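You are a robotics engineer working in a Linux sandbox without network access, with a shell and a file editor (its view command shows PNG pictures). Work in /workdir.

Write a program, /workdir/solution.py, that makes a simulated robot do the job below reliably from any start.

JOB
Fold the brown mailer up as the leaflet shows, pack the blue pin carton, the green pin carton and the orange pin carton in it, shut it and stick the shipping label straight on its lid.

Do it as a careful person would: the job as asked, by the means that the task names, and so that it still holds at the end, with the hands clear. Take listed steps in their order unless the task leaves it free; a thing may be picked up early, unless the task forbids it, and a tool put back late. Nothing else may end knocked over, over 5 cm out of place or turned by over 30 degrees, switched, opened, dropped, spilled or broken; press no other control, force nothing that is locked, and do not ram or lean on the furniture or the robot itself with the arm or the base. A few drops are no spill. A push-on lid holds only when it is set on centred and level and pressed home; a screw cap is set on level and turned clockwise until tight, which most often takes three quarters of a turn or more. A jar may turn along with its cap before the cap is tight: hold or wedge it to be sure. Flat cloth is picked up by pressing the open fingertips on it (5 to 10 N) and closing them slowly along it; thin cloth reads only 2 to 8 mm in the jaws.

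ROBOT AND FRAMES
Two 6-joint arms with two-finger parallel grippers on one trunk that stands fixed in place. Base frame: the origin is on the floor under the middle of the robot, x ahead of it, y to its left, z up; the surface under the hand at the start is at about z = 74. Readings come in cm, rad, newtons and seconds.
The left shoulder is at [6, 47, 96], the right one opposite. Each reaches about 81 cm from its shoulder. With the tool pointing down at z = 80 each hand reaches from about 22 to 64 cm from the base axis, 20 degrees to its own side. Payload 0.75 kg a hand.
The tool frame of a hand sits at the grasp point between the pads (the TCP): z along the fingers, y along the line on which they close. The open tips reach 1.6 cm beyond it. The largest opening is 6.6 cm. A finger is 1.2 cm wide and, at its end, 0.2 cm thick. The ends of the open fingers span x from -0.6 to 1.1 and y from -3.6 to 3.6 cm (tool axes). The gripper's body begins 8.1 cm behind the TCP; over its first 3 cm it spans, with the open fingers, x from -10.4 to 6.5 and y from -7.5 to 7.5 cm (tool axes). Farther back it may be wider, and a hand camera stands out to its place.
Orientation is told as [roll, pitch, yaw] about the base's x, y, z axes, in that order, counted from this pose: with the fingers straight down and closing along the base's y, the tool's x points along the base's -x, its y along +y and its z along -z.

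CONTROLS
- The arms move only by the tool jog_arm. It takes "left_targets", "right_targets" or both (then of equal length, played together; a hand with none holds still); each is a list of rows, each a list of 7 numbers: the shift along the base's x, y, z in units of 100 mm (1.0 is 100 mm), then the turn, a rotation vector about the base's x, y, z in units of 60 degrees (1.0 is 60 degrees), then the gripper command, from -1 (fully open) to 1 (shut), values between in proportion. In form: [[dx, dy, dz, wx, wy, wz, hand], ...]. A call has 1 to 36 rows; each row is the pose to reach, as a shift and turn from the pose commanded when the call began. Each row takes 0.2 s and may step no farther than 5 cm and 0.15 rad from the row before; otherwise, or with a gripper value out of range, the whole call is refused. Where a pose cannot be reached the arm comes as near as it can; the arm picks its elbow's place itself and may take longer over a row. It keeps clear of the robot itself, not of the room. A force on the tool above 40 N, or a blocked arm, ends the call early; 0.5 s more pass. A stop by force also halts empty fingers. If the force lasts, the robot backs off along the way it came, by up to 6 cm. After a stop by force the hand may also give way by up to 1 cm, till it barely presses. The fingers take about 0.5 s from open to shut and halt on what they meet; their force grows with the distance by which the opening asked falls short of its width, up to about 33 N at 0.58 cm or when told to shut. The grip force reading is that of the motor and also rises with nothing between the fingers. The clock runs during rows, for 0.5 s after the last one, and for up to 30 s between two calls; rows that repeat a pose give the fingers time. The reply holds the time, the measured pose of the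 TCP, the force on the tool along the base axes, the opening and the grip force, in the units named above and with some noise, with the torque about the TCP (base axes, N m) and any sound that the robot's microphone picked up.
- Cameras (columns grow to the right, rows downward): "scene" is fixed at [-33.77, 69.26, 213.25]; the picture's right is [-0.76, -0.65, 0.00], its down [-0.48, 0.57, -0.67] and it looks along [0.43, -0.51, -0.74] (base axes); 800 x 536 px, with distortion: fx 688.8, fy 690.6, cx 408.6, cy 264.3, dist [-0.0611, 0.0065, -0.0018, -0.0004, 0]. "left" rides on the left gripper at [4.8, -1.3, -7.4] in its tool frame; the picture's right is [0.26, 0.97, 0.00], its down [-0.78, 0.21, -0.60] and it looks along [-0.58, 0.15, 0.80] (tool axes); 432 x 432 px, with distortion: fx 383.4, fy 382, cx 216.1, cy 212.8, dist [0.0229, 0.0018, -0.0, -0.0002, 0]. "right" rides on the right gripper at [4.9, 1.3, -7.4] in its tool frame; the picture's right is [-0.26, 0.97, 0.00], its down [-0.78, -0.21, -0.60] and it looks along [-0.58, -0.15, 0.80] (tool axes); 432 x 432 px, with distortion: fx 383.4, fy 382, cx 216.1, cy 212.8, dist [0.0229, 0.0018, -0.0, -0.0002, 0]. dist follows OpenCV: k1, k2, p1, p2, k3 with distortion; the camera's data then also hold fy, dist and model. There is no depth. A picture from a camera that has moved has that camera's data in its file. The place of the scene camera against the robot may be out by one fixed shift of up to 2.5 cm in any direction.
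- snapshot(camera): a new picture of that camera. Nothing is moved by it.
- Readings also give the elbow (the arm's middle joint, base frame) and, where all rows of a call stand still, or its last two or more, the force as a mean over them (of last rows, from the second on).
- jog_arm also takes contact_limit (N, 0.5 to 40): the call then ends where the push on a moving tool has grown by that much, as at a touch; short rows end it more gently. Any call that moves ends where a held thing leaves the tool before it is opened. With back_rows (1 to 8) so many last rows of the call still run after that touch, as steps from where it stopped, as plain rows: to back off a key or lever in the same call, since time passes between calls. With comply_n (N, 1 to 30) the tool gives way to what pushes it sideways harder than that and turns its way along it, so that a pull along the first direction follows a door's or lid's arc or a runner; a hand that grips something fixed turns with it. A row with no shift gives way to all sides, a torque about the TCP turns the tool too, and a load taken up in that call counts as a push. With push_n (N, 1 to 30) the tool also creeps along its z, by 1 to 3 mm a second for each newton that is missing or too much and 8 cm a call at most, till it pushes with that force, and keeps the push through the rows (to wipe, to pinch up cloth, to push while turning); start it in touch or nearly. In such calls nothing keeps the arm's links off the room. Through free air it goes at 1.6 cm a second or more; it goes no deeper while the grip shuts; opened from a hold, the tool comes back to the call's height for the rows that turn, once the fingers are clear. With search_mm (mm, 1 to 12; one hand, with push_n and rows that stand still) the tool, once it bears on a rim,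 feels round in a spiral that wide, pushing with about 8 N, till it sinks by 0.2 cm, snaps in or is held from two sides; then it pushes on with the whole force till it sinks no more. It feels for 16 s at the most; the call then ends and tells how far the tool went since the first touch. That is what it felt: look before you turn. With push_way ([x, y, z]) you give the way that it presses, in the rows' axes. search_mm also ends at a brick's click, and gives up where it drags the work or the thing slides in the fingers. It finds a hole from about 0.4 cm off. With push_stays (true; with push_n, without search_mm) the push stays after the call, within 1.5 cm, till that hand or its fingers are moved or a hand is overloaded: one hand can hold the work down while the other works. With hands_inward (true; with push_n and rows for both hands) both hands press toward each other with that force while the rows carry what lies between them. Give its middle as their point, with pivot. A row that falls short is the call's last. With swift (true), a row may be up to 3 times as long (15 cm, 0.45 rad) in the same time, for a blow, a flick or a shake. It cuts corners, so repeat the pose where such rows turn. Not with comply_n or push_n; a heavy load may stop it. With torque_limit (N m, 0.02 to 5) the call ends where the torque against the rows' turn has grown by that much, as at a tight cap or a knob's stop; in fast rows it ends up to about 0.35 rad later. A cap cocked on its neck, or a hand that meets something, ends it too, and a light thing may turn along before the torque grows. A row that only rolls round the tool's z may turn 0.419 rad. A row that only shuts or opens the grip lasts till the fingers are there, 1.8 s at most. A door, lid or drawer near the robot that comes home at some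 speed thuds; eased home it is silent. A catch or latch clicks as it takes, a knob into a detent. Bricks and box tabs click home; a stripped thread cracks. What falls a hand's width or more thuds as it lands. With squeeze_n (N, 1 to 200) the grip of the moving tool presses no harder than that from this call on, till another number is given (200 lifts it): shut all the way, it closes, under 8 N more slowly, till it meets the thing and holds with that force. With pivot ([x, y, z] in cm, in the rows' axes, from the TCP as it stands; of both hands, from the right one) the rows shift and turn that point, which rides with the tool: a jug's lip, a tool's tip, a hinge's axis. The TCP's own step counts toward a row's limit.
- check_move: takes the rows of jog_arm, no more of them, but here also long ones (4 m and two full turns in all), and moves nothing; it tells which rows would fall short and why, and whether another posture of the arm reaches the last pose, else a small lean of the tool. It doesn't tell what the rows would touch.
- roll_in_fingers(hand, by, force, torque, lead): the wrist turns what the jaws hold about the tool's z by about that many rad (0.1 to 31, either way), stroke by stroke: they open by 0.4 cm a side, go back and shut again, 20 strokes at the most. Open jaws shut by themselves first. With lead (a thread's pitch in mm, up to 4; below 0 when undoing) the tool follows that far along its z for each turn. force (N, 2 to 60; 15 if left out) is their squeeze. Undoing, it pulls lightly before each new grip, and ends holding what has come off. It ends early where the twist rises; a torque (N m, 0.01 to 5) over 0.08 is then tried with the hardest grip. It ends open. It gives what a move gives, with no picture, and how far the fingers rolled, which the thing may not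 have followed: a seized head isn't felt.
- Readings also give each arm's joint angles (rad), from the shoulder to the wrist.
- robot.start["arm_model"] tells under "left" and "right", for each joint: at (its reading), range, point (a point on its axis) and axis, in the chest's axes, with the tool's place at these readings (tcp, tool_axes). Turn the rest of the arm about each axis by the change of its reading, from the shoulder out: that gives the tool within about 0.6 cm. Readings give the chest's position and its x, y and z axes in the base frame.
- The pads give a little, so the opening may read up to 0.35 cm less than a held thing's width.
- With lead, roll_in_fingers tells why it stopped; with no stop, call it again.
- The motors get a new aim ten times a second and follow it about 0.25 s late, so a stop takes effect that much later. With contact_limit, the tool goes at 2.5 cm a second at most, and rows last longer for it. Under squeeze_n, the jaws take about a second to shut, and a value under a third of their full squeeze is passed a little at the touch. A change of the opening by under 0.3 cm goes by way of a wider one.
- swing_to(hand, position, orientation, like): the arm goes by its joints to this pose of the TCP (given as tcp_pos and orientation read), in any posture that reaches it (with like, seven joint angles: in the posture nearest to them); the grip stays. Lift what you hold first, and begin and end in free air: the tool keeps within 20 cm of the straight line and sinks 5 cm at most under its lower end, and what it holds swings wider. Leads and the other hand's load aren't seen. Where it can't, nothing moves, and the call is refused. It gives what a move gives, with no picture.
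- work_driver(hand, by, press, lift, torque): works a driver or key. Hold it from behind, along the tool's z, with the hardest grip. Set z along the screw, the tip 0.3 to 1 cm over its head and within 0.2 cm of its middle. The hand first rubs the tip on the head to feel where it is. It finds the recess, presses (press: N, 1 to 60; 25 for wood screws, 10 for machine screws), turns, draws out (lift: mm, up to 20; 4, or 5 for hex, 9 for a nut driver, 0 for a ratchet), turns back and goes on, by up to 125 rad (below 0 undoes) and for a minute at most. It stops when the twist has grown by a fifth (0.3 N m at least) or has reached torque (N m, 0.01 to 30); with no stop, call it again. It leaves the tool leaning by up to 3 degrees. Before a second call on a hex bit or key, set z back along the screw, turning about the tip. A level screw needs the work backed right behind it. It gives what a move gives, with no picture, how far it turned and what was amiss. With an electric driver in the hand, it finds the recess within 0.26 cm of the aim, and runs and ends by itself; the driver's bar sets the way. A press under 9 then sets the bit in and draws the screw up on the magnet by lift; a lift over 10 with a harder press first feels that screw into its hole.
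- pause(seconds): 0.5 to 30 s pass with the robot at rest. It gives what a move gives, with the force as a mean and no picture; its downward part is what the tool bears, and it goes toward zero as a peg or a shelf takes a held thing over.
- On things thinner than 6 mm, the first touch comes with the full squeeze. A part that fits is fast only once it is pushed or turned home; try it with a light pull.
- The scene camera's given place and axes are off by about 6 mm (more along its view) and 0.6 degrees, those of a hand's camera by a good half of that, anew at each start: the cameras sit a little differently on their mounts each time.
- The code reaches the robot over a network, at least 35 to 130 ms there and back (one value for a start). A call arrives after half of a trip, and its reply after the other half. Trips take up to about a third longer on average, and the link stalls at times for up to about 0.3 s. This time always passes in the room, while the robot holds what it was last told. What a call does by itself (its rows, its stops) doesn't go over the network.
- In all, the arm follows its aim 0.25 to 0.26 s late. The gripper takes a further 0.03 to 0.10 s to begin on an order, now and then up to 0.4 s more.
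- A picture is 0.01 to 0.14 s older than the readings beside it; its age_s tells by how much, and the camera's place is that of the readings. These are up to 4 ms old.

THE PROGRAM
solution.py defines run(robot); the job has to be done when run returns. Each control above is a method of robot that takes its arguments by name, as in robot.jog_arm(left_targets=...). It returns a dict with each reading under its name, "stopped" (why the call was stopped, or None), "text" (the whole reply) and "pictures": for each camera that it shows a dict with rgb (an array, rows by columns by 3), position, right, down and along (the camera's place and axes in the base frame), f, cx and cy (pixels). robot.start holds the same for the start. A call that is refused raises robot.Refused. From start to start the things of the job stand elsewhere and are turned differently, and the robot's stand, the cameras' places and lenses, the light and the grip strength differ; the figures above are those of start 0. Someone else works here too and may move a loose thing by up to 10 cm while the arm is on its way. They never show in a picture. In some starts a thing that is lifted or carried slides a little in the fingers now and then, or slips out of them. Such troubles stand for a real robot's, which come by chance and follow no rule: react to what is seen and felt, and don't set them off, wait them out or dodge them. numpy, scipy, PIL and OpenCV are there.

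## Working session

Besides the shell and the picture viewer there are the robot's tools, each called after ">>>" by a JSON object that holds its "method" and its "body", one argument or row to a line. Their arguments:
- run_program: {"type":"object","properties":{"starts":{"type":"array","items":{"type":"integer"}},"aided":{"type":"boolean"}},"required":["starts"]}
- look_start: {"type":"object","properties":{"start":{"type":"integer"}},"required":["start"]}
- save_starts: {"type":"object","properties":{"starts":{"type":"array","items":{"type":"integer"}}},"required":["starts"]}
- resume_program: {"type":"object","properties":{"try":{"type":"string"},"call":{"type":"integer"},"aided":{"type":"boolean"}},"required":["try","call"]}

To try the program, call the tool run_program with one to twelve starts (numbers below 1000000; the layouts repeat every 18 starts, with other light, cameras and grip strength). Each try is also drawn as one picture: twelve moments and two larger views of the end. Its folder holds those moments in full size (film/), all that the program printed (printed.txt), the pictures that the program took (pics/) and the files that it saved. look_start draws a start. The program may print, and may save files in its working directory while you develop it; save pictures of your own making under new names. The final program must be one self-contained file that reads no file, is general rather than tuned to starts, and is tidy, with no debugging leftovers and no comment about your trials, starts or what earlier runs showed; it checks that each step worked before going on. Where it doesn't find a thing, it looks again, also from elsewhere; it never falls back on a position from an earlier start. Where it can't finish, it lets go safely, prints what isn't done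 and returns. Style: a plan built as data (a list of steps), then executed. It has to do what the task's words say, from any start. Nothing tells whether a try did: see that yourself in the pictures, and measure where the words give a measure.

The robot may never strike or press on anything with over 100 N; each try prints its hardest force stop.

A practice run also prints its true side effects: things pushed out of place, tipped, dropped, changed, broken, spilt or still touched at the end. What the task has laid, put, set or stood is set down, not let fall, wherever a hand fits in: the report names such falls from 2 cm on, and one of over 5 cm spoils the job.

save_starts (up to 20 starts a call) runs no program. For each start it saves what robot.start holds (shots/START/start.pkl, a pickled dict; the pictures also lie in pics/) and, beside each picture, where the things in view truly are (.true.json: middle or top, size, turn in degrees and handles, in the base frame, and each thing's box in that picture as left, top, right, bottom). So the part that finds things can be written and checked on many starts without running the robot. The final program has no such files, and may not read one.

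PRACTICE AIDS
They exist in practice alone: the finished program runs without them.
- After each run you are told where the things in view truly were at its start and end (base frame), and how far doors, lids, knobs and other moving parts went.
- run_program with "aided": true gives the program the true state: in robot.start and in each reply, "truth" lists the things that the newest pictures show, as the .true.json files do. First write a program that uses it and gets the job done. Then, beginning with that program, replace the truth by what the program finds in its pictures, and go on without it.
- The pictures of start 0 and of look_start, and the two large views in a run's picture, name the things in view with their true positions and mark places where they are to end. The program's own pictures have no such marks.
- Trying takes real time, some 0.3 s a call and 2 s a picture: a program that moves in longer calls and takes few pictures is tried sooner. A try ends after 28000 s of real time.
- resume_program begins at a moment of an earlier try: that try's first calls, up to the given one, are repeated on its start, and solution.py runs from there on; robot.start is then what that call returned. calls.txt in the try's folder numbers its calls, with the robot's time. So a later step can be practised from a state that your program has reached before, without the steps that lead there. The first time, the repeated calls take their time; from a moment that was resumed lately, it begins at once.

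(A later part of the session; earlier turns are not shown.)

```bash
cd /workdir; sed -n '21,100p;690,826p' dev/job.py
```

```text
class Job:
    """The robot and what is known of the things: the mailer's pose and creases, the cartons' poses and the label's."""

    def __init__(self, robot):
        self.robot, self.arms = robot, Arms(robot)
        self.cameras = {h: Camera(h, robot.start) for h in HANDS}
        self.tray, self.folds, self.lane, self.holder, self.attempt = None, {}, 0.0, None, 0
        self.cartons, self.packed, self.label, self.table = {}, [], None, None
        self.last_look = None

    def aimed(self, point, R, spot=TIP):
        return self.tray @ tip(point, R, spot)

    def toward(self, vector):
        return self.tray[:3, :3] @ vector

    def on_panel(self, name, folds):
        return self.tray @ panel_frames({**self.folds, **folds})[name]

    def view(self, hand, eye, target, down):
        z = unit(np.subtract(target, eye))
        x = unit(np.cross([cos(down), sin(down), 0], z))
        return mirror(hand, pose(eye, np.c_[x, np.cross(z, x), z]) @ inv(self.cameras['left'].mount))

    def snapshot(self, hand):
        reply = self.robot.snapshot(camera=hand)
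        self.arms.listen(reply)
        return Picture(self.cameras[hand], reply['pictures'][hand])

    def photograph(self, **views):
        self.arms.go(free=True, hold=1, **{h: way(T, ZERO, 6.6) for h, T in views.items()})
        return [self.snapshot(h) for h in views]

    def sight(self, hand, eye, target, down):
        """A view of the mailer, moved toward the hand's shoulder as far as the arm needs it."""
        for back in range(0, 21, 4):
            T = self.tray @ self.view(hand, np.add(eye, back * rz(-np.radians(SIDE[hand] * heading(self.tray))) @ [-0.6, 0.8, 0]), target, down)
            if roomy(hand, T):
                break
        return T

    def look(self, hands, sight='tray', expected=None):
        """Finds the mailer anew with these hands' cameras; expected gives the creases that have just been worked."""
        expected, pictures = expected or {}, []
        self.last_look = sight, expected
        for view, tolerance in zip(SIGHTS[sight], (0.06, 0.085)):
            pictures += self.photograph(**{h: self.sight(h, *view) for h in hands})
            if self.locate(pictures, expected, tolerance):
                return
        found = search_mailer(pictures, {**self.folds, **expected}, self.tray[:3, 3], 13, heading(self.tray) + np.arange(-36, 37, 4))
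        if not self.locate(pictures, expected, 0.14, found):
            raise Trouble('the mailer does not look as it should')

    def locate(self, pictures, expected, tolerance, *elsewhere):
        hoped, fits = {**self.folds, **expected}, []
        loose = {name: 10 if name in expected else 5 if abs(hoped.get(name, 0)) > 5 else 1.5 for name in NAMES}
        for tray in (self.tray, *elsewhere):
            fits += [fit_mailer(pictures, tray, hoped, loose)]
            if fits[-1].flaw > 0.02:
                fits += [fit_mailer(pictures, tray, hoped, {name: 2 * doubt for name, doubt in loose.items()}, (56, 44, 32, 24, 16, 10, 6, 4, 3))]
                fits += [fit_mailer(pictures, tray, {**hoped, name: self.folds.get(name, 0)}, loose) for name in expected]
                fits += [fit_mailer(pictures, tray, self.folds, loose)] if len(expected) > 1 else []
        fit = max(fits, key=lambda f: f.share - 2 * f.flaw)
        if fit.matched < 30 or fit.flaw > tolerance + 0.12 * (fit.share > 0.8 and fit.matched > 250):
            return False
        self.tray, self.folds = level(*fit.tray[:2, 3], TABLE, heading(fit.tray)), fit.folds
        return True

    def require(self, crease, low, high=180):
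        if not low <= self.folds[crease] <= high:
            raise Trouble(f'the {crease} crease stands at {self.folds[crease]:.0f} degrees')

    def has_card(self, hand):
        return 0.1 < self.arms.opening(hand) < 0.7

    def require_card(self, *hands):
        for hand in hands:
            if not self.has_card(hand):
                raise Trouble(f'the {hand} hand has missed the card')

def in_tray(job, colour):
    picture, = job.photograph(left=job.sight('left', *SIGHTS['box'][0]))
    inside = np.moveaxis(np.mgrid[-5:5:21j, -9:9:37j, 3:3:1j], 0, -1)[:, :, 0]
    return sample(picture.kinds[colour], picture.project(apply(job.tray, inside))).mean() > 0.025


def stack_carton(job, colour):
    """Sets the carton down in the tray, on those that are in it already."""
    arms = job.arms
    job.look(['left'])
    find_carton(job, colour)
    now, rest = job.cartons[colour], CARD + 0.85 + CARTON[2] * len(job.packed)
    holds = [hold for hold in carton_holds((14, 0, -10, 25, -25, 35, -35)) if handy(now @ hold) and gap(now @ hold, level(0, 0, 0, -90) @ carton_holds([0])[0])[1] < 2.4]
    if not holds:
        raise Trouble(f'the {colour} carton is out of reach')

    def spot(u, v, z):
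        return job.tray @ pose([u, v, z], ry(-np.radians(3))) @ level(0, 0, 0, -90 if holds[0][0, 0] < 0 else 90) @ holds[0]
    grip = grasp_carton(job, colour, holds[0])
    arms.go(left=[way(shifted(grip, 2.6 * UP), 3 * UP), spot(-4, 26, 3.5), spot(-4, 22, 10.3), spot(-3, 0, 10.3), spot(-0.9, 0, 9.8)])
    require_carton(job)
    arms.settle('left')
    arms.go(step=1.5, left=[spot(-0.7, 0, rest + 0.5), way(spot(-0.7, 0, rest), -2 * UP)])
    arms.go(step=2, left=[way(None, ZERO, 3.6), way(), spot(-0.9, 0, 9), spot(-4, 6, 11)])


def pack_carton(job):
    """Packs the nearest carton that is still out; one that has slipped from the hand may lie in the tray already."""
    colour = min((c for c in COLOURS if c not in job.packed), key=lambda c: job.cartons[c][1, 3])
    if not (job.attempt and in_tray(job, colour)):
        stack_carton(job, colour)
        if not in_tray(job, colour):
            raise Trouble(f'the {colour} carton is not in the tray')
    job.packed.append(colour)


# ---- Shutting ----

def fold_tuck(job):
    """Takes the tuck flap, starts the lid's crease with it and then folds it over."""
    arms = job.arms

    def grip(lid, a, back=0.0):
        R = tool([-cos(65), -sin(65), 0], UP)
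        return job.on_panel('tuck', {'lid': lid, 'tuck': a}) @ pose(np.array([28.2, 8.0, 0.15]) - back * R[:, 2], R)
    job.look(['left'], 'lid')
    lid, tuck = job.folds['lid'], job.folds['tuck']
    arms.go(free=True, left=[way(shifted(grip(lid, tuck, 7), [-4, 4, 0]), ZERO, 5.0), grip(lid, tuck, 7)])
    arms.go(step=2, hold=2, left=[grip(lid, tuck), way(None, None, 1.5), way(None, None, 0.0)])
    job.require_card('left')
    arms.go(step=1.5, hold=2, left=[way(grip(b, 0), -5 * UP) for b in (15, 30, 45)])
    arms.go(step=2, left=[grip(b, 0) for b in (25, 5, -8)])
    arms.go(step=1.5, left=[way(grip(-3, a), ZERO) for a in range(20, 121, 20)])
    arms.go(step=2, left=[grip(-3, 95), grip(-3, 72), way(None, None, 4.0), way(), grip(0, 68, 7)])
    job.look(HANDS, 'lid', {'tuck': 54, 'lid': 5})
    job.require('tuck', 35)


def start_wings(job):
    """Pinches both wings of the lid and starts their creases."""
    arms = job.arms

    def grip(hand, a, back=0.0, by=ZERO):
        R = tool([-sin(68), -cos(68), 0], -UP)
        T = job.on_panel(hand + ' wing', {hand + ' wing': a}) @ mirror(hand, pose(np.array([18.8, 14.5, 0.15]) - back * R[:, 2], R))
        return shifted(T, job.toward(np.multiply(by, [1, SIDE[hand], 1])))
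    now = {h: job.folds[h + ' wing'] for h in HANDS}
    arms.go(free=True, **{h: [way(grip(h, now[h], 6, [0, 8, 2]), ZERO, 5.0), grip(h, now[h], 1, [0, 5, 1])] for h in HANDS})
    arms.go(step=2, hold=2, **{h: [grip(h, now[h]), way(None, None, 1.5), way(None, None, 0.0)] for h in HANDS})
    job.require_card(*HANDS)
    arms.go(step=1.5, **{h: [grip(h, a) for a in (20, 40, 60, 70)] for h in HANDS})
    arms.go(step=2, **{h: [grip(h, 40), way(None, None, 4.5), way(), grip(h, 35, 1, [-2, 5, 1])] for h in HANDS})
    job.look(HANDS, 'lid', {h + ' wing': 33 for h in HANDS})
    for hand in HANDS:
        job.require(hand + ' wing', 12)


def fold_wings(job):
    """Squeezes the wings flat on the lid, so that they spring back to a right angle, and tips the lid forward with them."""
    arms = job.arms
    now, sweep = job.folds['lid'], ((30, 2, 5.2), (55, 1.3, 5.4), (75, 1, 5.2), (92, 0.7, 5), (110, 0.4, 4.7), (125, 0.3, 4.1), (140, 0.2, 3.3))

    def vee(hand, a, lid, clear=0.0, off=0.15, r=3.3):
        steep, askew = blend(a + lid, {30: (33, 14), 110: (21, 13), 160: (19, 22)})
        steep, askew = blend(a, {110: (steep, askew), 165: (25, 3)})
        R = tool([-sin(steep), -cos(askew) * cos(steep), sin(askew) * cos(steep)], [0, sin(askew), cos(askew)])
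        point = np.array([20, 9.7 + r * cos(a) + off * sin(a), 0.15 + r * sin(a) - off * cos(a)])
        width = np.clip((point[2] + clear) / R[2, 1], 0, 6.6)
        return way(job.on_panel('lid', {'lid': lid}) @ mirror(hand, tip(point, R, TIP + [0, width / 2, 0])), None, width)
    arms.go(free=True, **{h: vee(h, -15, now, 3, 0.5, 9) for h in HANDS})
    arms.go(step=1.5, **{h: [vee(h, -5, now, 3, 0.8, 5.2)] + [vee(h, a, now, clear, r=r) for a, clear, r in sweep] for h in HANDS})
    arms.go(step=1.2, **{h: vee(h, 165, now) for h in HANDS})
    arms.go(**{h: way(None, None, 0.2) for h in HANDS})
    arms.pause(1)
    caught = all(arms.opening(h) > 0.42 and gap(arms.at(h), arms.aim[h])[0] < 2.5 for h in HANDS)
    arms.go(step=1.5, **{h: [vee(h, 140, now, 0.2), vee(h, 112, now, 0.2)] for h in HANDS})
    if not caught:
        arms.go(step=1.5, **{h: [vee(h, 80, now, 2.0, 3), vee(h, 60, now, 2.0, 7)] for h in HANDS})
        raise Trouble('the wings have not folded over')
    arms.go(step=1.2, hold=2, **{h: [vee(h, 112, lid) for lid in (12, 25, 38, 56)] for h in HANDS})
    arms.go(step=1.5, **{h: [vee(h, 95, 40, 1.0), vee(h, 80, 30, 2.0, 3), vee(h, 60, 24, 2.0, 7)] for h in HANDS})
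    job.look(HANDS, 'lid', {'lid': 22, **{h + ' wing': 94 for h in HANDS}})
    for hand in HANDS:
        job.require(hand + ' wing', 85)


def shut_lid(job):
    """With one fingertip on the lid and one on the tuck flap, steers the flap in behind the front wall and presses the lid home."""
    arms = job.arms
    now = job.folds['lid']

    def spot(name, lid, tuck, u, off):
        return apply(panel_frames({**job.folds, 'lid': lid, 'tuck': tuck})[name], [u, 3.0, -off])

    def vee(lid, tuck, off=0.0, r=3.8):
        A, B = spot('lid', lid, tuck, 20.4, off), spot('tuck', lid, tuck, 23.88 + r, off)
        y = unit(A - B)
        z = turn(-y * np.radians(np.interp(lid + tuck, (100, 180), (38, 0)))) @ np.cross(-y, V)
        return way(job.aimed((A + B) / 2, tool(z * -np.sign(z[2]), y)), None, min(np.linalg.norm(B - A), 6.6))

    def on_lid(lid, off=0.0, force=0.0):
        return way(job.aimed(spot('lid', lid, 0, 22.3, off), ry(-np.radians(12)) @ rz(np.pi / 2) @ DOWN, TIP + [0, 0.5, 0]), -force * UP, 1.0)
    if now < 72:
        arms.go(free=True, left=way(shifted(vee(now, 64, 0.8)[0], [0, 4, 6]), ZERO, 6.6), right=aside('right'))
        arms.go(step=1.5, left=[vee(now, 64, 0.8), vee(38, 70), vee(42, 90), vee(46, 122)])
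        arms.go(step=1, left=[vee(55, 122), vee(63, 120)])
        arms.go(step=1, left=[vee(68, 105, r=2.0), vee(73, 98, 0.2, 0.2)])
    else:
        arms.go(free=True, left=on_lid(78, 6), right=aside('right'))
    arms.go(step=0.6, hold=2, left=[on_lid(78), on_lid(90, force=5), on_lid(92, force=16)])
    arms.go(step=1, left=[on_lid(90), on_lid(90, 7)])
    job.look(HANDS, 'box', {'lid': 90, 'tuck': 90})
    job.require('lid', 85)


# ---- Labelling ----
```

```bash
cd /workdir; sed -n '914,1000p' dev/job.py; sed -n '345,410p' runs/099_start69/calls.txt | awk '{printf "%s:%s:%s ", $1,$2,substr($4,1,4)}'; echo; ls runs/099_start69/pics | grep png | tail -40 | tr '\n' ' '; cat mont.py
```

```text
def side_steps(hand):
    return [Step(f'fold the {hand} back ear', fold_ear, (hand, 'back')),
            Step(f'fold the {hand} front ear', fold_ear, (hand, 'front')),
            Step(f'raise the {hand} wall', raise_side, (hand,)),
            Step('square the front and back walls', square_walls, (hand,)),
            Step(f'roll the {hand} wall over the ears', roll_side, (hand,), 1),
            Step(f'flatten the {hand} wall\'s top', flatten_top, (hand,), 2),
            Step(f'lock the {hand} wall', lock_side, (hand,), 3)]


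PLAN = [Step('find the things', survey),
        Step('make room for folding', make_room),
        Step('slide the blank into place', place_blank),
        Step('start the side flaps', squeeze_flaps, back=1, tries=8),
        Step('start the back wall', start_back),
        Step('fold the back wall up', crease_back),
        Step('fold the front wall up', take_front),
        Step('place the mailer for the right wall', shift_tray, (42, None, 25)),
        *side_steps('right'),
        Step('place the mailer for a change of hands', shift_tray, (38, 0, 0)),
        Step('let go of the front wall', release_wall),
        Step('take the front wall', take_wall, ('right',)),
        Step('place the mailer for the left wall', shift_tray, (42, -2, 25)),
        *side_steps('left'),
        Step('place the mailer for packing', shift_tray, (37.5, 2.5, 0)),
        Step('let go of the front wall', release_wall),
        Step('pack the first carton', pack_carton),
        Step('pack the second carton', pack_carton),
        Step('pack the third carton', pack_carton),
        Step('fold the tuck flap', fold_tuck),
        Step('start the wings', start_wings),
        Step('fold the wings in', fold_wings, tries=6),
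        Step('shut the lid', shut_lid),
        Step('lay the label on the lid', bring_label),
        Step('stick the label down', stick_label, tries=2)]


def recover(job):
    """Backs the hands off from what they were doing; one that holds the mailer stays."""
    arms = job.arms
    free = [h for h in HANDS if h != job.holder]
    arms.options = {'squeeze_n': 200}
    arms.go(hold=1, **{h: way(arms.at(h), ZERO, min(arms.opening(h) + 2.5, 6.6)) for h in free})
    arms.go(**{h: shifted(arms.aim[h], 6 * UP - 5 * arms.aim[h][:3, 2]) for h in free})


def look_again(job):
    if job.last_look:
        job.look([h for h in HANDS if h != job.holder], *job.last_look)


def stand_clear(job):
    job.arms.go(free=True, **{h: way(aside(h), ZERO, 6.6) for h in HANDS})


def attempt(job, action, *args):
    try:
        action(job, *args)
        return True
    except (Trouble, job.robot.Refused) as trouble:
        print(f'{action.__name__.replace("_", " ")}: {trouble}')
        return False


def carry_out(job, plan):
    """Runs the steps in their order and tries again those that fail; gives those that are not done."""
    index, failures = 0, Counter()
    while index < len(plan):
        step, job.attempt = plan[index], failures[index]
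        if attempt(job, step.action, *step.args):
            index += 1
            continue
        failures[index] += 1
        if failures[index] == step.tries:
            break
        attempt(job, recover)
        attempt(job, look_again)
        index -= step.back
    return plan[index:]


def run(robot):
    job = Job(robot)
    undone = carry_out(job, PLAN)
    if undone:
        job.holder = None
        attempt(job, recover)
345:577.2:snap 346:577.3:snap 347:580.9:jog_ 348:582.3:jog_ 349:583.5:jog_ 350:583.5:snap 351:583.6:snap 352:585.3:jog_ 353:585.5:snap 354:585.6:snap 355:590.4:jog_ 356:594.2:jog_ 357:596.1:jog_ 358:598.8:jog_ 359:606.4:jog_ 360:609.0:jog_ 361:612.4:jog_ 362:612.5:snap 363:612.5:snap 364:614.2:jog_ 365:614.2:snap 366:614.3:snap 367:618.2:jog_ 368:619.7:jog_ 369:620.9:jog_ 370:621.0:snap 371:621.0:snap 372:623.1:jog_ 373:623.2:snap 374:623.2:snap 375:628.7:jog_ 376:632.6:jog_ 377:634.5:jog_ 378:637.0:jog_ 379:644.7:jog_ 380:647.3:jog_ 381:650.8:jog_ 382:650.9:snap 383:650.9:snap 384:652.6:jog_ 385:652.7:snap 386:652.8:snap 387:656.5:jog_ 388:657.9:jog_ 389:659.1:jog_ 390:659.1:snap 391:659.2:snap 392:661.1:jog_ 393:661.1:snap 394:661.2:snap 395:666.8:jog_ 396:670.6:jog_ 397:672.5:jog_ 398:674.5:jog_ 399:682.1:jog_ 400:684.7:jog_ 401:688.1:jog_ 402:688.2:snap 403:688.2:snap 404:690.0:jog_ 405:690.1:snap 406:690.2:snap 407:695.0:jog_ 408:696.4:jog_ 409:698.0:jog_ 
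331_left.png 333_left.png 335_left.png 337_left.png 347_left.png 349_left.png 358_left.png 359_right.png 365_left.png 366_right.png 377_left.png 378_right.png 387_left.png 388_right.png 390_left.png 391_right.png 395_left.png 396_right.png 398_left.png 399_right.png 408_left.png 409_right.png 411_left.png 412_right.png 416_left.png 417_right.png 419_left.png 420_right.png 429_left.png 430_right.png 432_left.png 433_right.png 437_left.png 438_right.png 440_left.png 441_right.png 450_left.png 451_right.png 453_left.png 454_right.png import sys
from PIL import Image, ImageDraw
def mont(files,out,cols=3,scale=1.0):
    ims=[Image.open(f).convert('RGB') for f in files]
    w=max(i.width for i in ims);h=max(i.height for i in ims)
    w=int(w*scale);h=int(h*scale)
    rows=(len(ims)+cols-1)//cols
    W=Image.new('RGB',(w*cols,h*rows))
    for k,(i,f) in enumerate(zip(ims,files)):
        i=i.resize((int(i.width*scale),int(i.height*scale)),Image.LANCZOS)
        ImageDraw.Draw(i).text((3,3),f.split('/')[-1],fill=(255,255,0))
        W.paste(i,((k%cols)*w,(k//cols)*h))
    W.save(out)
if __name__=='__main__':
    mont(sys.argv[4:],sys.argv[1],int(sys.argv[2]),float(sys.argv[3]))
```

```bash
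cd /workdir/runs/099_start69/pics; python3 /workdir/mont.py /tmp/m.png 4 0.75 358_left.png 359_right.png 365_left.png 366_right.png 377_left.png 378_right.png 387_left.png 388_right.png 390_left.png 391_right.png 395_left.png 396_right.png 398_left.png 399_right.png 408_left.png 409_right.png
```

```text
(no output)
```

View /tmp/m.png

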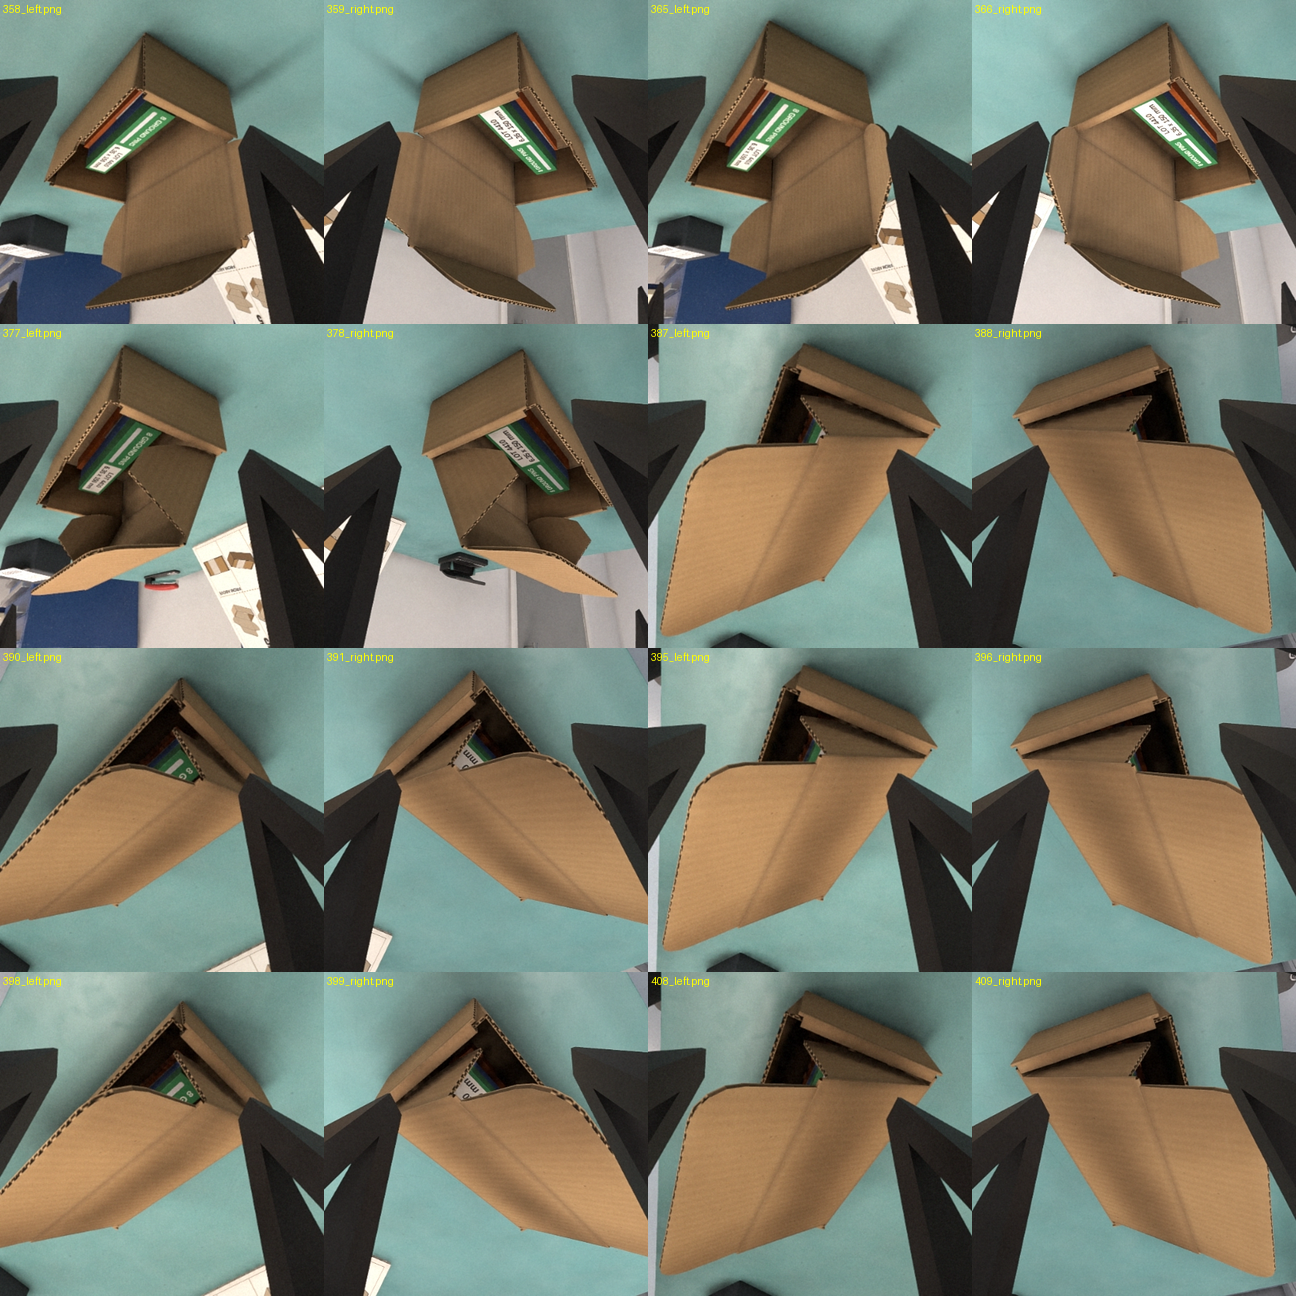

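```bash
cd /workdir/dev; cat mk2.py; cat arms.py | sed -n '1,200p'; grep -n "SIGHTS" -A6 job.py | head -20
```

```text
# python3 mk2.py [override] [retry] [% stop] [# nsteps] [@ TRY:mark[:first] ...] [+ extra.py]
import sys,pickle,glob,re
a=sys.argv[1:]; res=[]; stop=None; extra=''; n=99
if '+' in a: i=a.index('+'); extra=open(a[i+1]).read(); a=a[:i]+a[i+2:]
if '%' in a: i=a.index('%'); stop=a[i+1]; a=a[:i]+a[i+2:]
if 'n' in a: i=a.index('n'); n=int(a[i+1]); a=a[:i]+a[i+2:]
if '@' in a:
    i=a.index('@')
    for spec in a[i+1:]:
        t,m,*first=spec.split(':'); first=(first or [m])[0]
        d=sorted(glob.glob(f'/workdir/runs/{t}')+glob.glob(f'/workdir/runs/{t}_*'))[0]; M=pickle.load(open(d+'/marks.pkl','rb'))
        st=list(pickle.loads(M[m])); snaps={int(l.split()[0].rstrip(':.')) for l in open(d+'/calls.txt') if 'snapshot' in l}
        while st[0] in snaps: st[0]-=1
        clock=float(re.search(rf'^== {re.escape(m)} call \d+ t (\S+)',open(d+'/out.txt').read(),re.M).group(1))
        res.append((clock,pickle.dumps(tuple(st)),first)); print('try',d.split('/')[-1],'call',st[0],'t',clock)
    a=a[:i]
lib=''.join(open(f).read() for f in ['kin.py','arms.py','model.py','see.py'])
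open('/workdir/solution.py','w').write(f'RESUMES={res!r}; STOP={stop!r}; NSTEPS={n}; OVERRIDE={"override" in a}; RETRY={"retry" in a}; JOB0={lib.count(chr(10))+1}\n'+lib+open('job.py').read().replace('def carry_out(job, plan):','def carry_out(job, plan, first=0):').replace('index, failures = 0,','index, failures = first,')+extra+open('dev2.py').read())


# ---- Driving the arms ----

U, V, UP = np.eye(3)
ZERO = np.zeros(3)
STIFFNESS = np.array([75.0, 265, 227, 70, 108, 15])
PLAY = np.radians([0.3, 0.55, 0.4, 0.17, 0.1, 0.33])
TIP = np.array([0.5, 0, 1.6])
HULL = np.array([(x, s * y, z) for x, y, z in ((0.5, 3.6, 1.6), (2, 7.5, -7), (-2, 7.5, -7), (6.6, 2.5, -7.2), (-10.4, 2.2, -9.6), (-10.4, 2.2, -14.3)) for s in (1, -1)])


class Trouble(Exception):
    """A step cannot go on as planned."""


def jacobian(hand, q):
    T, J = forward(hand, q), np.zeros((6, 6))
    for j in range(6):
        moved = forward(hand, q + 1e-5 * np.eye(6)[j])
        spin = moved[:3, :3] @ T[:3, :3].T
        J[:, j] = np.r_[(moved[:3, 3] - T[:3, 3]) / 100, spin[2, 1], spin[0, 2], spin[1, 0]] / 1e-5
    return J


def sag(hand, q, J):
    """How far each soft joint has to be aimed beyond q to bear the arm's own weight."""
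    T, shoulder, elbow, wrist = forward(hand, q, True)
    centre = T[:3, 3] - T[:3, 2] * 10
    torque = np.array([np.cross(centre - o, 7 * UP) @ J[3:, j] for j, o in enumerate([shoulder, shoulder, elbow] + [wrist] * 3)])
    torque *= [1, 1, 1.4, 1.1, 0.75, 1]
    torque[1] += np.cross(elbow - shoulder, 5.5 * UP) @ J[3:, 1]
    return torque / 100 / [55, 265, 250, 65, 130, 15]


def reachable(hand, T, slack=0.0):
    q = inverse(hand, T)
    return np.linalg.norm(to_wrist(hand, T)) < UPPER + FORE and (q > Q_LOW - slack).all() and (q < Q_HIGH + slack).all()


def roomy(hand, T):
    """Whether the hand takes this pose with ease and clear of the robot's stand."""
    if not reachable(hand, T):
        return False
    q, hull, stretch = inverse(hand, T), apply(T, HULL), np.linalg.norm(to_wrist(hand, T))
    return 18 < stretch < 58.5 and 0.3 < q[4] < 2.1 and abs(q[5]) < 2.9 and ((hull[:, 0] > 20.5) | (hull[:, 2] > 84.5)).all()


def joints(hand, T):
    """The joint angles for this pose, or for one close to it."""
    for back in np.arange(0, 4.1, 0.25):
        nearer = shifted(T, -back * unit(to_wrist(hand, T)))
        if reachable(hand, nearer, np.repeat([0.005, 0.1], 3)):
            return np.clip(inverse(hand, nearer), Q_LOW, Q_HIGH)
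    raise Trouble(f'the {hand} hand cannot reach {T[:3, 3].round(1)}')


def between(A, B, t):
    return pose(A[:3, 3] + t * (B[:3, 3] - A[:3, 3]), turn(t * rotvec(B[:3, :3] @ A[:3, :3].T)) @ A[:3, :3])


def gap(A, B):
    return np.linalg.norm(A[:3, 3] - B[:3, 3]), np.linalg.norm(rotvec(B[:3, :3] @ A[:3, :3].T))


def tool(along, closing):
    z = unit(along)
    y = unit(np.asarray(closing, float) - z * np.dot(closing, z))
    return np.c_[np.cross(y, z), y, z]


def slant(azimuth, lean, roll, side=1.0):
    """Tool axes: rolled about the vertical, then with the wrist leaning toward the azimuth; mirrored for side -1."""
    return turn(np.radians(lean) * np.array([-sin(side * azimuth), cos(side * azimuth), 0])) @ rz(np.radians(side * roll)) @ DOWN


def tip(point, R, spot=TIP):
    """The tool pose with orientation R that brings this spot of the fingers to the point."""
    return pose(np.asarray(point, float) - R @ spot, R)


def shifted(T, by):
    return pose(T[:3, 3] + by, T[:3, :3])


def way(pose=None, push=None, width=None):
    """A waypoint: tool pose, force to exert there and opening of the jaws; None keeps what was."""
    return pose, push, width


class Arms:
    """Drives both soft arms along waypoints, making up for sag, joint friction and the forces they are to exert."""

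    def __init__(self, robot):
        self.robot, self.options, self.unsure, self.clicks = robot, {}, set(), 0
        self.offset = {h: np.zeros(6) for h in HANDS}
        self.bias = {h: np.zeros(6) for h in HANDS}
        self.read(robot.start)
        self.aim = {h: self.at(h) for h in HANDS}
        self.push = {h: ZERO for h in HANDS}
        self.width = {h: min(self.opening(h), 6.6) for h in HANDS}
        self.command = {h: pose(forward(h, q + sag(h, q, jacobian(h, q)))[:3, 3], DOWN) for h, q in self.q.items()}

    def read(self, reply):
        self.reply = reply
        self.listen(reply)
        self.raw = {h: pose(reply[h + '_tcp_pos'], from_rpy(reply[h + '_orientation'])) for h in HANDS}
        self.q = {h: inverse(h, self.raw[h]) for h in HANDS}

    def listen(self, reply):
        self.clicks += ''.join(re.findall(r'heard:.*', reply.get('text', ''))).count('click')

    def at(self, hand):
        return forward(hand, self.q[hand] + self.offset[hand])

    def opening(self, hand):
        return self.reply[hand + '_grip_width']

    def force(self, hand):
        return np.array(self.reply[hand + '_ft_force'])

    def pause(self, seconds):
        self.read(self.robot.pause(seconds=seconds))

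    def go(self, step=3.5, angle=0.12, hold=0, free=False, **paths):
        """Plays the hands' waypoints together, at most step cm and angle rad a row; free moves go swiftly by the joints."""
        if free:
            step, angle = 6.0, 0.24
            self.bias.update({h: np.zeros(6) for h in paths})
        paths = {h: [way(w) if isinstance(w, np.ndarray) else w for w in (p if isinstance(p, list) else [p])] for h, p in paths.items()}
        now = {h: (self.aim[h], self.push[h], self.width[h]) for h in HANDS}
        rows = {h: [] for h in HANDS}
        for i in range(max(map(len, paths.values()))):
            goal = {h: tuple(a if b is None else np.asarray(b, float) for a, b in zip(now[h], (paths.get(h, [])[i:] or [way()])[0])) for h in HANDS}
            track = {h: self.track(h, now[h][0], goal[h][0], free) for h in HANDS}
            pace = [np.max([gap(track[h](t), track[h](t + 0.25)) for t in (0, 0.25, 0.5, 0.75)], 0) * 4 / [step, angle] for h in HANDS]
            count = int(max(np.max(pace), *(np.linalg.norm(goal[h][1] - now[h][1]) / 6 for h in HANDS)) - 1e-6) + 1
            for h in HANDS:
                (_, f0, w0), (_, f1, w1) = now[h], goal[h]
                rows[h] += [(track[h](t), f0 + t * (f1 - f0), w0 + t * (w1 - w0)) for t in np.arange(1, count + 1) / count]
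            now = goal
        commands = [self.commands(h, rows[h] + rows[h][-1:] * hold, h in paths) for h in HANDS]
        for h in HANDS:
            self.aim[h], self.push[h], self.width[h] = now[h]
        self.play([dict(zip(HANDS, row)) for row in zip(*commands)], free)
        if free:
            self.realign(self.unsure & set(paths))

    def realign(self, hands):
        """After a stop the commanded pose is only estimated; a clear miss of the next free move mends the estimate."""
        self.unsure -= hands
        for h in hands:
            miss = (self.at(h) - self.aim[h])[:3, 3]
            if np.linalg.norm(miss) > 0.55:
                self.command[h] = shifted(self.command[h], 0.7 * miss)

    @staticmethod
    def track(hand, A, B, by_joints):
        if not by_joints:
            return lambda t: between(A, B, t)
        qa, qb = joints(hand, A), joints(hand, B)

        def at(t):
            return pose(A[:3, 3] + t * (B[:3, 3] - A[:3, 3]), forward(hand, qa + t * (qb - qa))[:3, :3])
        return at

    def commands(self, hand, rows, moving):
        last_q, last_push, play, out = self.q[hand] + self.offset[hand], self.push[hand], np.zeros(6), []
        for T, push, width in rows:
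            q = joints(hand, T)
            J = jacobian(hand, q)
            if moving:
                play = np.clip(play + 3 * (q - last_q) + J[:3].T @ (push - last_push) / STIFFNESS, -PLAY, PLAY)
            last_q, last_push = q, push
            lead = play + sag(hand, q, J) + self.bias[hand] + J[:3].T @ push / STIFFNESS
            out.append((forward(hand, q - self.offset[hand] + lead), float(np.clip(1 - width / 3.3, -1, 1))))
        return out

    def spread(self, rows, swift):
        """The rows, with more between them where a step is longer than the arms take."""
        limit, last, out = np.array([4.8, 0.145]) * (3 if swift else 1), self.command, []
        for row in rows:
            count = int(max(np.max(gap(last[h], row[h][0]) / limit) for h in HANDS)) + 1
            out += [{h: (between(last[h], row[h][0], t), row[h][1]) for h in HANDS} for t in np.arange(1, count + 1) / count]
            last = {h: row[h][0] for h in HANDS}
        return out

    def play(self, rows, swift):
        """Sends the rows. A call that ends because something has left the jaws is taken up again: the steps check their holds."""
        resumes = 0
        while rows:
            rows = self.spread(rows, swift)
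            part = rows[:36]
            targets = {h + '_targets': [self.target(h, *row[h]) for row in part] for h in HANDS}
            self.read(self.robot.jog_arm(**targets, swift=swift, **self.options))
            self.options, self.command, stop = {}, {h: part[-1][h][0] for h in HANDS}, self.reply['stopped']
            if not stop:
                rows = rows[36:]
                continue
            self.command, self.unsure, resumes = {h: self.holding(h) for h in HANDS}, set(HANDS), resumes + 1
13:SIGHTS = {'blank': (((-4, 19, 30), (7, 8, 0), -35), ((-7, 24, 26), (5, 4, 0), -55)),
14-          'flaps': (((-9, 29, 26), (4, 10, 0), -55), ((-7, 24, 26), (5, 4, 0), -55)),
15-          'tray': (((-9, 24, 24), (0, 6, 4), -65), ((-14, 18, 27), (0, 6, 4), -40)),
16-          'walls': (((0, 26, 26), (-3, 6, 4), -85), ((-9, 24, 24), (0, 6, 4), -65)),
17-          'lid': (((-13, 26, 24), (3, 4, 8), -55), ((-6, 30, 26), (2, 4, 8), -75)),
18-          'box': (((-5, 17, 28), (0, 1, 6), -70), ((-10, 14, 28), (0, 1, 6), -50))}
19-
--
66:        for view, tolerance in zip(SIGHTS[sight], (0.06, 0.085)):
67-            pictures += self.photograph(**{h: self.sight(h, *view) for h in hands})
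68-            if self.locate(pictures, expected, tolerance):
69-                return
70-        found = search_mailer(pictures, {**self.folds, **expected}, self.tray[:3, 3], 13, heading(self.tray) + np.arange(-36, 37, 4))
71-        if not self.locate(pictures, expected, 0.14, found):
72-            raise Trouble('the mailer does not look as it should')
--
691:    picture, = job.photograph(left=job.sight('left', *SIGHTS['box'][0]))
692-    inside = np.moveaxis(np.mgrid[-5:5:21j, -9:9:37j, 3:3:1j], 0, -1)[:, :, 0]
693-    return sample(picture.kinds[colour], picture.project(apply(job.tray, inside))).mean() > 0.025
694-
```

```bash
cd /workdir/dev; sed -n '200,260p' arms.py; cat dev2.py; cat model.py | head -70; grep -n "def fit_mailer" -A62 see.py
```

```text
            self.command, self.unsure, resumes = {h: self.holding(h) for h in HANDS}, set(HANDS), resumes + 1
            if 'left the tool' not in stop or resumes > 10:
                for h in HANDS:
                    self.aim[h], self.push[h] = self.at(h), ZERO
                raise Trouble(f'the arms were stopped: {stop}')
            rows, swift = rows[min(int(re.search(r'row (\d+)', stop + ' row 1').group(1)), len(part)) - 1:], True

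    def target(self, hand, T, grip):
        start = self.command[hand]
        return [*map(float, (T[:3, 3] - start[:3, 3]) / 10), *map(float, rotvec(T[:3, :3] @ start[:3, :3].T) / np.radians(60)), grip]

    def holding(self, hand):
        """The command under which the arm stays where it is read, with the force that is read."""
        q = self.q[hand]
        J = jacobian(hand, q)
        return forward(hand, q + sag(hand, q, J) - J.T @ np.r_[self.force(hand), self.reply[hand + '_ft_torque']] / STIFFNESS)

    def settle(self, *hands, within=0.25):
        """Corrects what is left between aim and reading while the hands hang free."""
        off = [h for h in hands if gap(self.at(h), self.aim[h])[0] > within]
        for h in off:
            self.bias[h] = self.bias[h] + 0.75 * (inverse(h, self.aim[h]) - self.offset[h] - self.q[h])
        if off:
            self.go(**{h: self.aim[h] for h in off})


import pickle, builtins, sys, traceback
np.set_printoptions(precision=2,suppress=True,linewidth=200)
_out=open('out.txt','w')
def print(*a,**k): builtins.print(*a,file=_out,flush=True,**k)
SHORT={'front wall':'front','back wall':'back','lid':'lid','tuck flap':'tuck'}
for _s in HANDS:
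    for _n,_k in(('outer wall','outer'),('wall top','top'),('inner wall','inner'),('front ear','front ear'),('back ear','back ear'),('lid wing','wing')): SHORT[_s+' '+_n]=_s+' '+_k
ab=lambda k:k if ' ' not in k else k[0].upper()+''.join(w[0] for w in k.split()[1:])
class Tap:
    def __init__(s,robot): s.r=robot; s.start=robot.start; s.Refused=robot.Refused; s.n=0; s.truth={t['name']:t for t in robot.start.get('truth',[])}; s.fresh=set()
    def __getattr__(s,n):
        def f(**k):
            r=getattr(s.r,n)(**k); s.n+=1; s.truth.update({t['name']:t for t in r.get('truth',[])}); s.fresh={t['name'] for t in r.get('truth',[])}
            extra=[l for l in r['text'].split('\n') if l.strip() and not l.startswith(('left_','right_','chest','clock','left joints','right joints','stops so'))]
            if extra and n!='snapshot': print('   !',s.n,extra)
            return r
        return f
def truth_of(R):
    t=R.truth; m=t.get('brown mailer')
    if m is None: return None,{},set()
    return level(m['centre'][0],m['centre'][1],74.0,(m['yaw']+270)%360-180),{k:t['brown mailer '+n]['now'] for n,k in SHORT.items() if 'brown mailer '+n in t},{k for n,k in SHORT.items() if 'brown mailer '+n in R.fresh}
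_go=Arms.go
def go(s,**k):
    fr=sys._getframe(1); name=fr.f_code.co_name
    try: _go(s,**k)
    finally:
        if name not in('photograph','settle'):
            R=s.robot; o=f' .[{R.n}] {name}:{fr.f_lineno-JOB0}'
            for h in HANDS:
                if h in k or s.push[h].any(): o+=f' {h[0]}: e{(s.at(h)[:3,3]-s.aim[h][:3,3]).round(1)} F{s.force(h).round(0)} w{s.opening(h)}'
            B,f,fresh=truth_of(R)
            if B is not None: o+=f" | {B[:2,3]} y{heading(B):.0f} t{R.truth['brown mailer']['tilt']:.0f} "+' '.join(f"{ab(k)}{'=' if k in fresh else '~'}{v:.0f}" for k,v in f.items() if abs(v)>1.5)
            print(o)
Arms.go=go
LOOKS=[]; _locate=Job.locate; _fit=fit_mailer; FITS=[]
def fit_mailer(*a,**k): FITS.append(_fit(*a,**k)); return FITS[-1]
def locate(job,pictures,expected,*more):
    prior=(job.tray,dict(job.folds)); FITS.clear(); ok=_locate(job,pictures,expected,*more); B,f,fresh=truth_of(job.robot); fit=max(FITS,key=lambda f:f.share-2*f.flaw)
    LOOKS.append(dict(step=job.step,call=job.robot.n,pics=[(p.camera.hand,p.rgb,p.q) for p in pictures],prior=prior,expected=expected,true=(B,f,fresh),ok=ok,fit=tuple(fit._replace(folds=dict(fit.folds)))))
    o=f'LOOK {len(LOOKS)-1} [{job.robot.n}] {"".join(p.camera.hand[0] for p in pictures)} ok={ok} flaw={fit.flaw:.3f} m={fit.matched} sh={fit.share:.2f}'
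    if B is None: print(o,fit.tray[:2,3],f'y{heading(fit.tray):.1f}',' '.join(f'{ab(k)}={v:.0f}' for k,v in fit.folds.items() if abs(v)>4)); return ok
    e=fit.tray[:2,3]-B[:2,3]; ey=heading(fit.tray)-heading(B); ef={k:fit.folds[k]-f[k] for k in fresh}
    print(o,f'e{e} y{ey:.1f}',' '.join(f'{ab(k)}={f[k]:.0f}{v:+.0f}' for k,v in sorted(ef.items()) if abs(v)>4 or k in('front','back')))
    if OVERRIDE:
        if not ok or np.linalg.norm(e)>1.2 or abs(ey)>3: job.tray=B; job.folds={**prior[1],**expected,**{k:f[k] for k in fresh}}; print('   OVERRIDE pose'); ok=True
        for k,v in ef.items():
            if abs(job.folds[k]-f[k])>(3 if k=='front' else 8): job.folds[k]=f[k]; print('   OVERRIDE',k)
    return ok
Job.locate=locate
_fb=find_block; BLOCKS=[]
def find_block(pictures,name,size,middle,span,*m):
    T=_fb(pictures,name,size,middle,span,*m); t=TAP.truth.get('shipping label' if name=='label' else name+' pin carton')
    BLOCKS.append(dict(call=TAP.n,pics=[(p.camera.hand,p.rgb,p.q) for p in pictures],args=(name,size,middle,span),T=T,true=t))
    print('BLOCK',len(BLOCKS)-1,name,None if T is None else (T[:2,3],round(heading(T))),t and (t['centre'],(t['yaw']+90*(name=='label')+90)%180-90,t['tilt'])); return T
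_fit_block=fit_block
def fit_block(pictures,name,size,T,*r):
    o=_fit_block(pictures,name,size,T,*r); t=TAP.truth.get(name+' pin carton')
    if r: BLOCKS.append(dict(call=TAP.n,pics=[(p.camera.hand,p.rgb,p.q) for p in pictures],args=(name,size,T),T=o[0],true=t)); print('HOVER',len(BLOCKS)-1,name,T[:2,3],o[0][:2,3],round(heading(o[0])),np.round(o[1:],2),t and (t['centre'],(t['yaw']+90)%180-90))
    return o
_sample=sample
def sample(*a):
    o=_sample(*a)
    if sys._getframe(1).f_code.co_name=='in_tray': print('BLOCK in tray',round(float(o.mean()),3))
    return o
def run(robot):
    global TAP
    RESUME=min(RESUMES,key=lambda r:abs(r[0]-robot.start['clock'])) if RESUMES and robot.start['clock']>1 else None
    if RESUME: Camera.__init__=lambda *a:None
    tap=TAP=Tap(robot); job=Job(tap); a=job.arms; marks={}
    if RESUME:
        tap.n,da,dj,dc,tr=pickle.loads(RESUME[1]); a.__dict__.update(da); job.__dict__.update(dj); tap.truth={**tr,**tap.truth}
        for h in HANDS: job.cameras[h].__dict__.update(dc[h])
    def cams(): return {h:{**c.__dict__,'lens':{k:v for k,v in c.lens.items() if k!='rgb'},'open_view':np.asarray(c.open_view).astype(bool)} for h,c in job.cameras.items()}
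    def mark(n):
        marks[n]=pickle.dumps((tap.n,{k:v for k,v in a.__dict__.items() if k not in('robot','reply','raw','q')},{k:v for k,v in job.__dict__.items() if k not in('arms','robot','cameras')},cams(),tap.truth))
        print('==',n,'call',tap.n,'t',a.reply['clock']); job.step=n
    class Halt(BaseException): pass
    names=['_'.join([p.action.__name__]+[str(x).replace(' ','') for x in p.args]) for p in PLAN]
    names=[n+('' if n not in names[:i] else str(names[:i].count(n)+1)) for i,n in enumerate(names)]
    def wrap(n,p):
        def f(job,*a):
            mark(n+'+'*sum(k.rstrip('+')==n for k in marks))
            if n==STOP: raise Halt
            try: globals()[p.action.__name__](job,*a)
            except (Trouble,robot.Refused) as e:
                if RETRY or p.action.__name__ in('make_room','pack_carton'): raise
                print('FAIL',e); mark('fail'); raise Halt
            if n=='survey': print('lane',job.lane,{h:np.degrees(a_.offset[h]).round(1) for h in HANDS})
        f.__name__=p.action.__name__; return p._replace(action=f)
    a_=a; first=names.index(RESUME[2].rstrip('+')) if RESUME else 0
    try:
        undone=carry_out(job,[wrap(n,p) for n,p in zip(names,PLAN)][:first+NSTEPS],first)
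        if undone: print('GAVE UP'); mark('fail'); job.holder=None; attempt(job,recover)
        else: mark('end')
        if undone or first+NSTEPS>=len(PLAN): attempt(job,stand_clear)
    except Halt: pass
    except Exception:
        print('CRASH',traceback.format_exc()[-600:]); mark('fail')
    finally: pickle.dump(marks,open('marks.pkl','wb')); pickle.dump((cams(),LOOKS,BLOCKS),open('looks.pkl','wb'))


# ---- The mailer's blank ----

def mirrored(half):
    return half + [(u, -v) for u, v in half[::-1]]


def mailer_panels():
    """Name -> (parent, point on the crease, crease axis, outline) in the flat blank: u toward the lid, v to the left."""
    panels = {
        'base': (None, (0, 0), (0, 1), mirrored([(-5.65, 10.82), (5.65, 10.82)])),
        'front': ('base', (-5.65, 0), (0, 1), mirrored([(-12.95, 10.52), (-5.65, 10.52)])),
        'back': ('base', (5.65, 0), (0, -1), mirrored([(5.65, 10.52), (12.96, 10.52)])),
        'lid': ('back', (12.96, 0), (0, -1), mirrored([(12.96, 9.65), (23.88, 9.65)])),
        'tuck': ('lid', (23.88, 0), (0, -1), mirrored([(23.88, 9.17), (28.2, 9.17), (29.3, 8.88), (30.1, 8.07), (30.4, 6.97)]))}
    ear = [(5.98, 10.49), (5.98, 15.35), (6.35, 15.73), (11.15, 15.73), (12.55, 13.4), (12.75, 10.49)]
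    wing = [(13.25, 9.7), (13.65, 11.15), (14.3, 12.5), (15.2, 13.7), (16.45, 14.85), (18.05, 16.05), (20.95, 16.05), (23.1, 9.7)]
    for hand, s in SIDE.items():
        for name, parent, v0, outline in (
                ('front ear', 'front', 10.49, [(-u, v) for u, v in ear[::-1]]), ('back ear', 'back', 10.49, ear), ('wing', 'lid', 9.7, wing),
                ('outer', 'base', 10.82, [(-5.82, 10.82), (-5.82, 18.13), (5.82, 18.13), (5.82, 10.82)]),
                ('top', hand + ' outer', 18.13, [(-5.4, 18.13), (-5.4, 18.82), (5.4, 18.82), (5.4, 18.13)]),
                ('inner', hand + ' top', 18.82, [(-5.37, 18.82), (-5.12, 25.97), (5.12, 25.97), (5.37, 18.82)])):
            panels[hand + ' ' + name] = (parent, (0, s * v0), (s, 0), [(u, s * v) for u, v in outline][::int(s)])
    return panels


PANELS = mailer_panels()
CARD = 0.3


def panel_frames(folds):
    """For each panel, the motion from the flat blank to its place when the creases stand at these angles (degrees)."""
    frames = {}
    for name, (parent, point, axis, _) in PANELS.items():
        R, p = turn(np.radians(folds.get(name, 0.0)) * np.r_[axis, 0.0]), np.r_[point, CARD / 2]
        frames[name] = frames.get(parent, np.eye(4)) @ pose(p - R @ p, R)
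    return frames
194:def fit_mailer(pictures, tray, folds, loose, reaches=(24, 16, 10, 6, 4, 3), leeway=2.0, calibrate=False):
195-    """Fits the mailer's pose and creases to the pictures; loose gives the doubt in each crease (degrees).
196-
197-    With calibrate, the errors of the arms and cameras are fitted along with it."""
198-    angles = np.radians([folds.get(name, 0.0) for name in NAMES])
199-    doubt = np.r_[leeway, leeway, 0.08, 0.004, 0.004, leeway / 20, np.radians([loose.get(name, 1.0) if name != 'base' else 1e-3 for name in NAMES])]
200-    size = len(doubt)
201-    doubt = np.r_[doubt, np.tile(CAMERA_DOUBT if calibrate else np.full(12, 1e-6), 2), np.tile(PLAY_DOUBT, len(pictures))]
202-    cameras = {p.camera.hand: p.camera for p in pictures}
203-    state, start = np.zeros(len(doubt)), tray
204-    errors = {hand: slice(size + 12 * i, size + 12 * i + 12) for i, hand in enumerate(HANDS)}
205-    plays = [slice(size + 24 + 6 * i, size + 30 + 6 * i) for i in range(len(pictures))]
206-    for hand, camera in cameras.items():
207-        state[errors[hand]] = camera.error * calibrate
208-    for reach in (*reaches, None):
209-        tray = pose(start[:3, 3] + state[:3], turn(state[3:6]) @ start[:3, :3])
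210-        folds = dict(zip(NAMES, np.degrees(angles + state[6:size])))
211-        for hand, camera in cameras.items():
212-            camera.error = state[errors[hand]].copy() if calibrate else camera.error
213-        for picture, play in zip(pictures, plays):
214-            picture.play = state[play].copy()
215-            picture.place()
216-        frames = tray @ np.array(list(panel_frames(folds).values()))
217-        if reach is None:
218-            spread = dict(zip(('x', 'y', 'z', 'roll', 'pitch', 'yaw', *NAMES), np.sqrt(np.diag(np.linalg.inv(H))) * np.r_[1, 1, 1, np.full(len(state) - 3, 57.3)]))
219-            wrong, right = np.sum([mismatch(p, frames) for p in pictures], 0)
220-            return Fit(tray, folds, spread, matched, matched / max(open_to_view, 1), wrong / (right + 1))
221-        spins = np.r_[np.zeros((3, 3)), np.eye(3), [F[:3, :3] @ np.r_[p[2], 0] for F, p in zip(frames, PANELS.values())]]
222-        pivots = np.r_[[tray[:3, 3]] * 6, [apply(F, [*p[1], CARD / 2]) for F, p in zip(frames, PANELS.values())]]
223-        twists = np.c_[spins, np.cross(pivots, spins) + np.eye(size, 3)]
224-        blocks, matched, open_to_view = [], 0, 0
225-        for picture, play in zip(pictures, plays):
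226-            terms = edge_terms(picture, frames, reach, reach < 12)
227-            if terms is None:
228-                continue
229-            points, owners, normals, misfit, weight, clear = terms
230-            slope = picture.slope(points, normals)
231-            wrench = np.c_[np.cross(points, slope), slope]
232-            J = np.zeros((len(points), len(state)))
233-            J[:, :size] = wrench @ twists.T * np.c_[np.ones((len(points), 6)), CARRIES[owners]]
234-            J[:, errors[picture.camera.hand]] = -wrench @ picture.twists().T
235-            J[:, play] = J[:, errors[picture.camera.hand]][:, :6]
236-            blocks.append((J, misfit, weight))
237-            matched, open_to_view = matched + (clear & (weight > 0.5) & (np.abs(misfit) < 2.5)).sum(), open_to_view + clear.sum()
238-        J, misfit, weight = map(np.concatenate, zip(*blocks)) if blocks else (np.zeros((1, len(state))), np.zeros(1), np.zeros(1))
239-        change, scale = np.zeros(len(state)), max(reach / 4, 1.2)
240-        for widen in (2.5, 1.5, 1, 1):
241-            w = weight / (1 + ((misfit - J @ change) / (widen * scale)) ** 2) ** 2 / (2.5 * scale) ** 2
242-            H = J.T @ (J * w[:, None]) + np.diag(doubt ** -2.0)
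243-            change = np.linalg.solve(H, J.T @ (w * misfit) - state / doubt ** 2)
244-        state += change
245-
246-
247-CAMERA_DOUBT = np.r_[np.radians([1.5, 0.9, 0.9, 3.0, 1.5, 3.0]), [0.2] * 3, [0.005] * 3]
248-PLAY_DOUBT = np.radians([0.15, 0.15, 0.15, 0.3, 0.3, 0.3])
249-
250-
251-def mosaic(pictures, corner, shape, pitch, height, layer):
252-    """The pictures' layers laid out on a level plane, rows along x and columns along y: one array for each picture."""
253-    x, y = np.meshgrid(corner[0] + pitch * np.arange(shape[0]), corner[1] + pitch * np.arange(shape[1]), indexing='ij')
254-    return [sample(layer(p), p.project(np.dstack([x, y, np.full(shape, height)]))) for p in pictures]
255-
256-
```

```bash
cd /workdir/dev; python3 mk2.py retry
```

```text
(no output)
```

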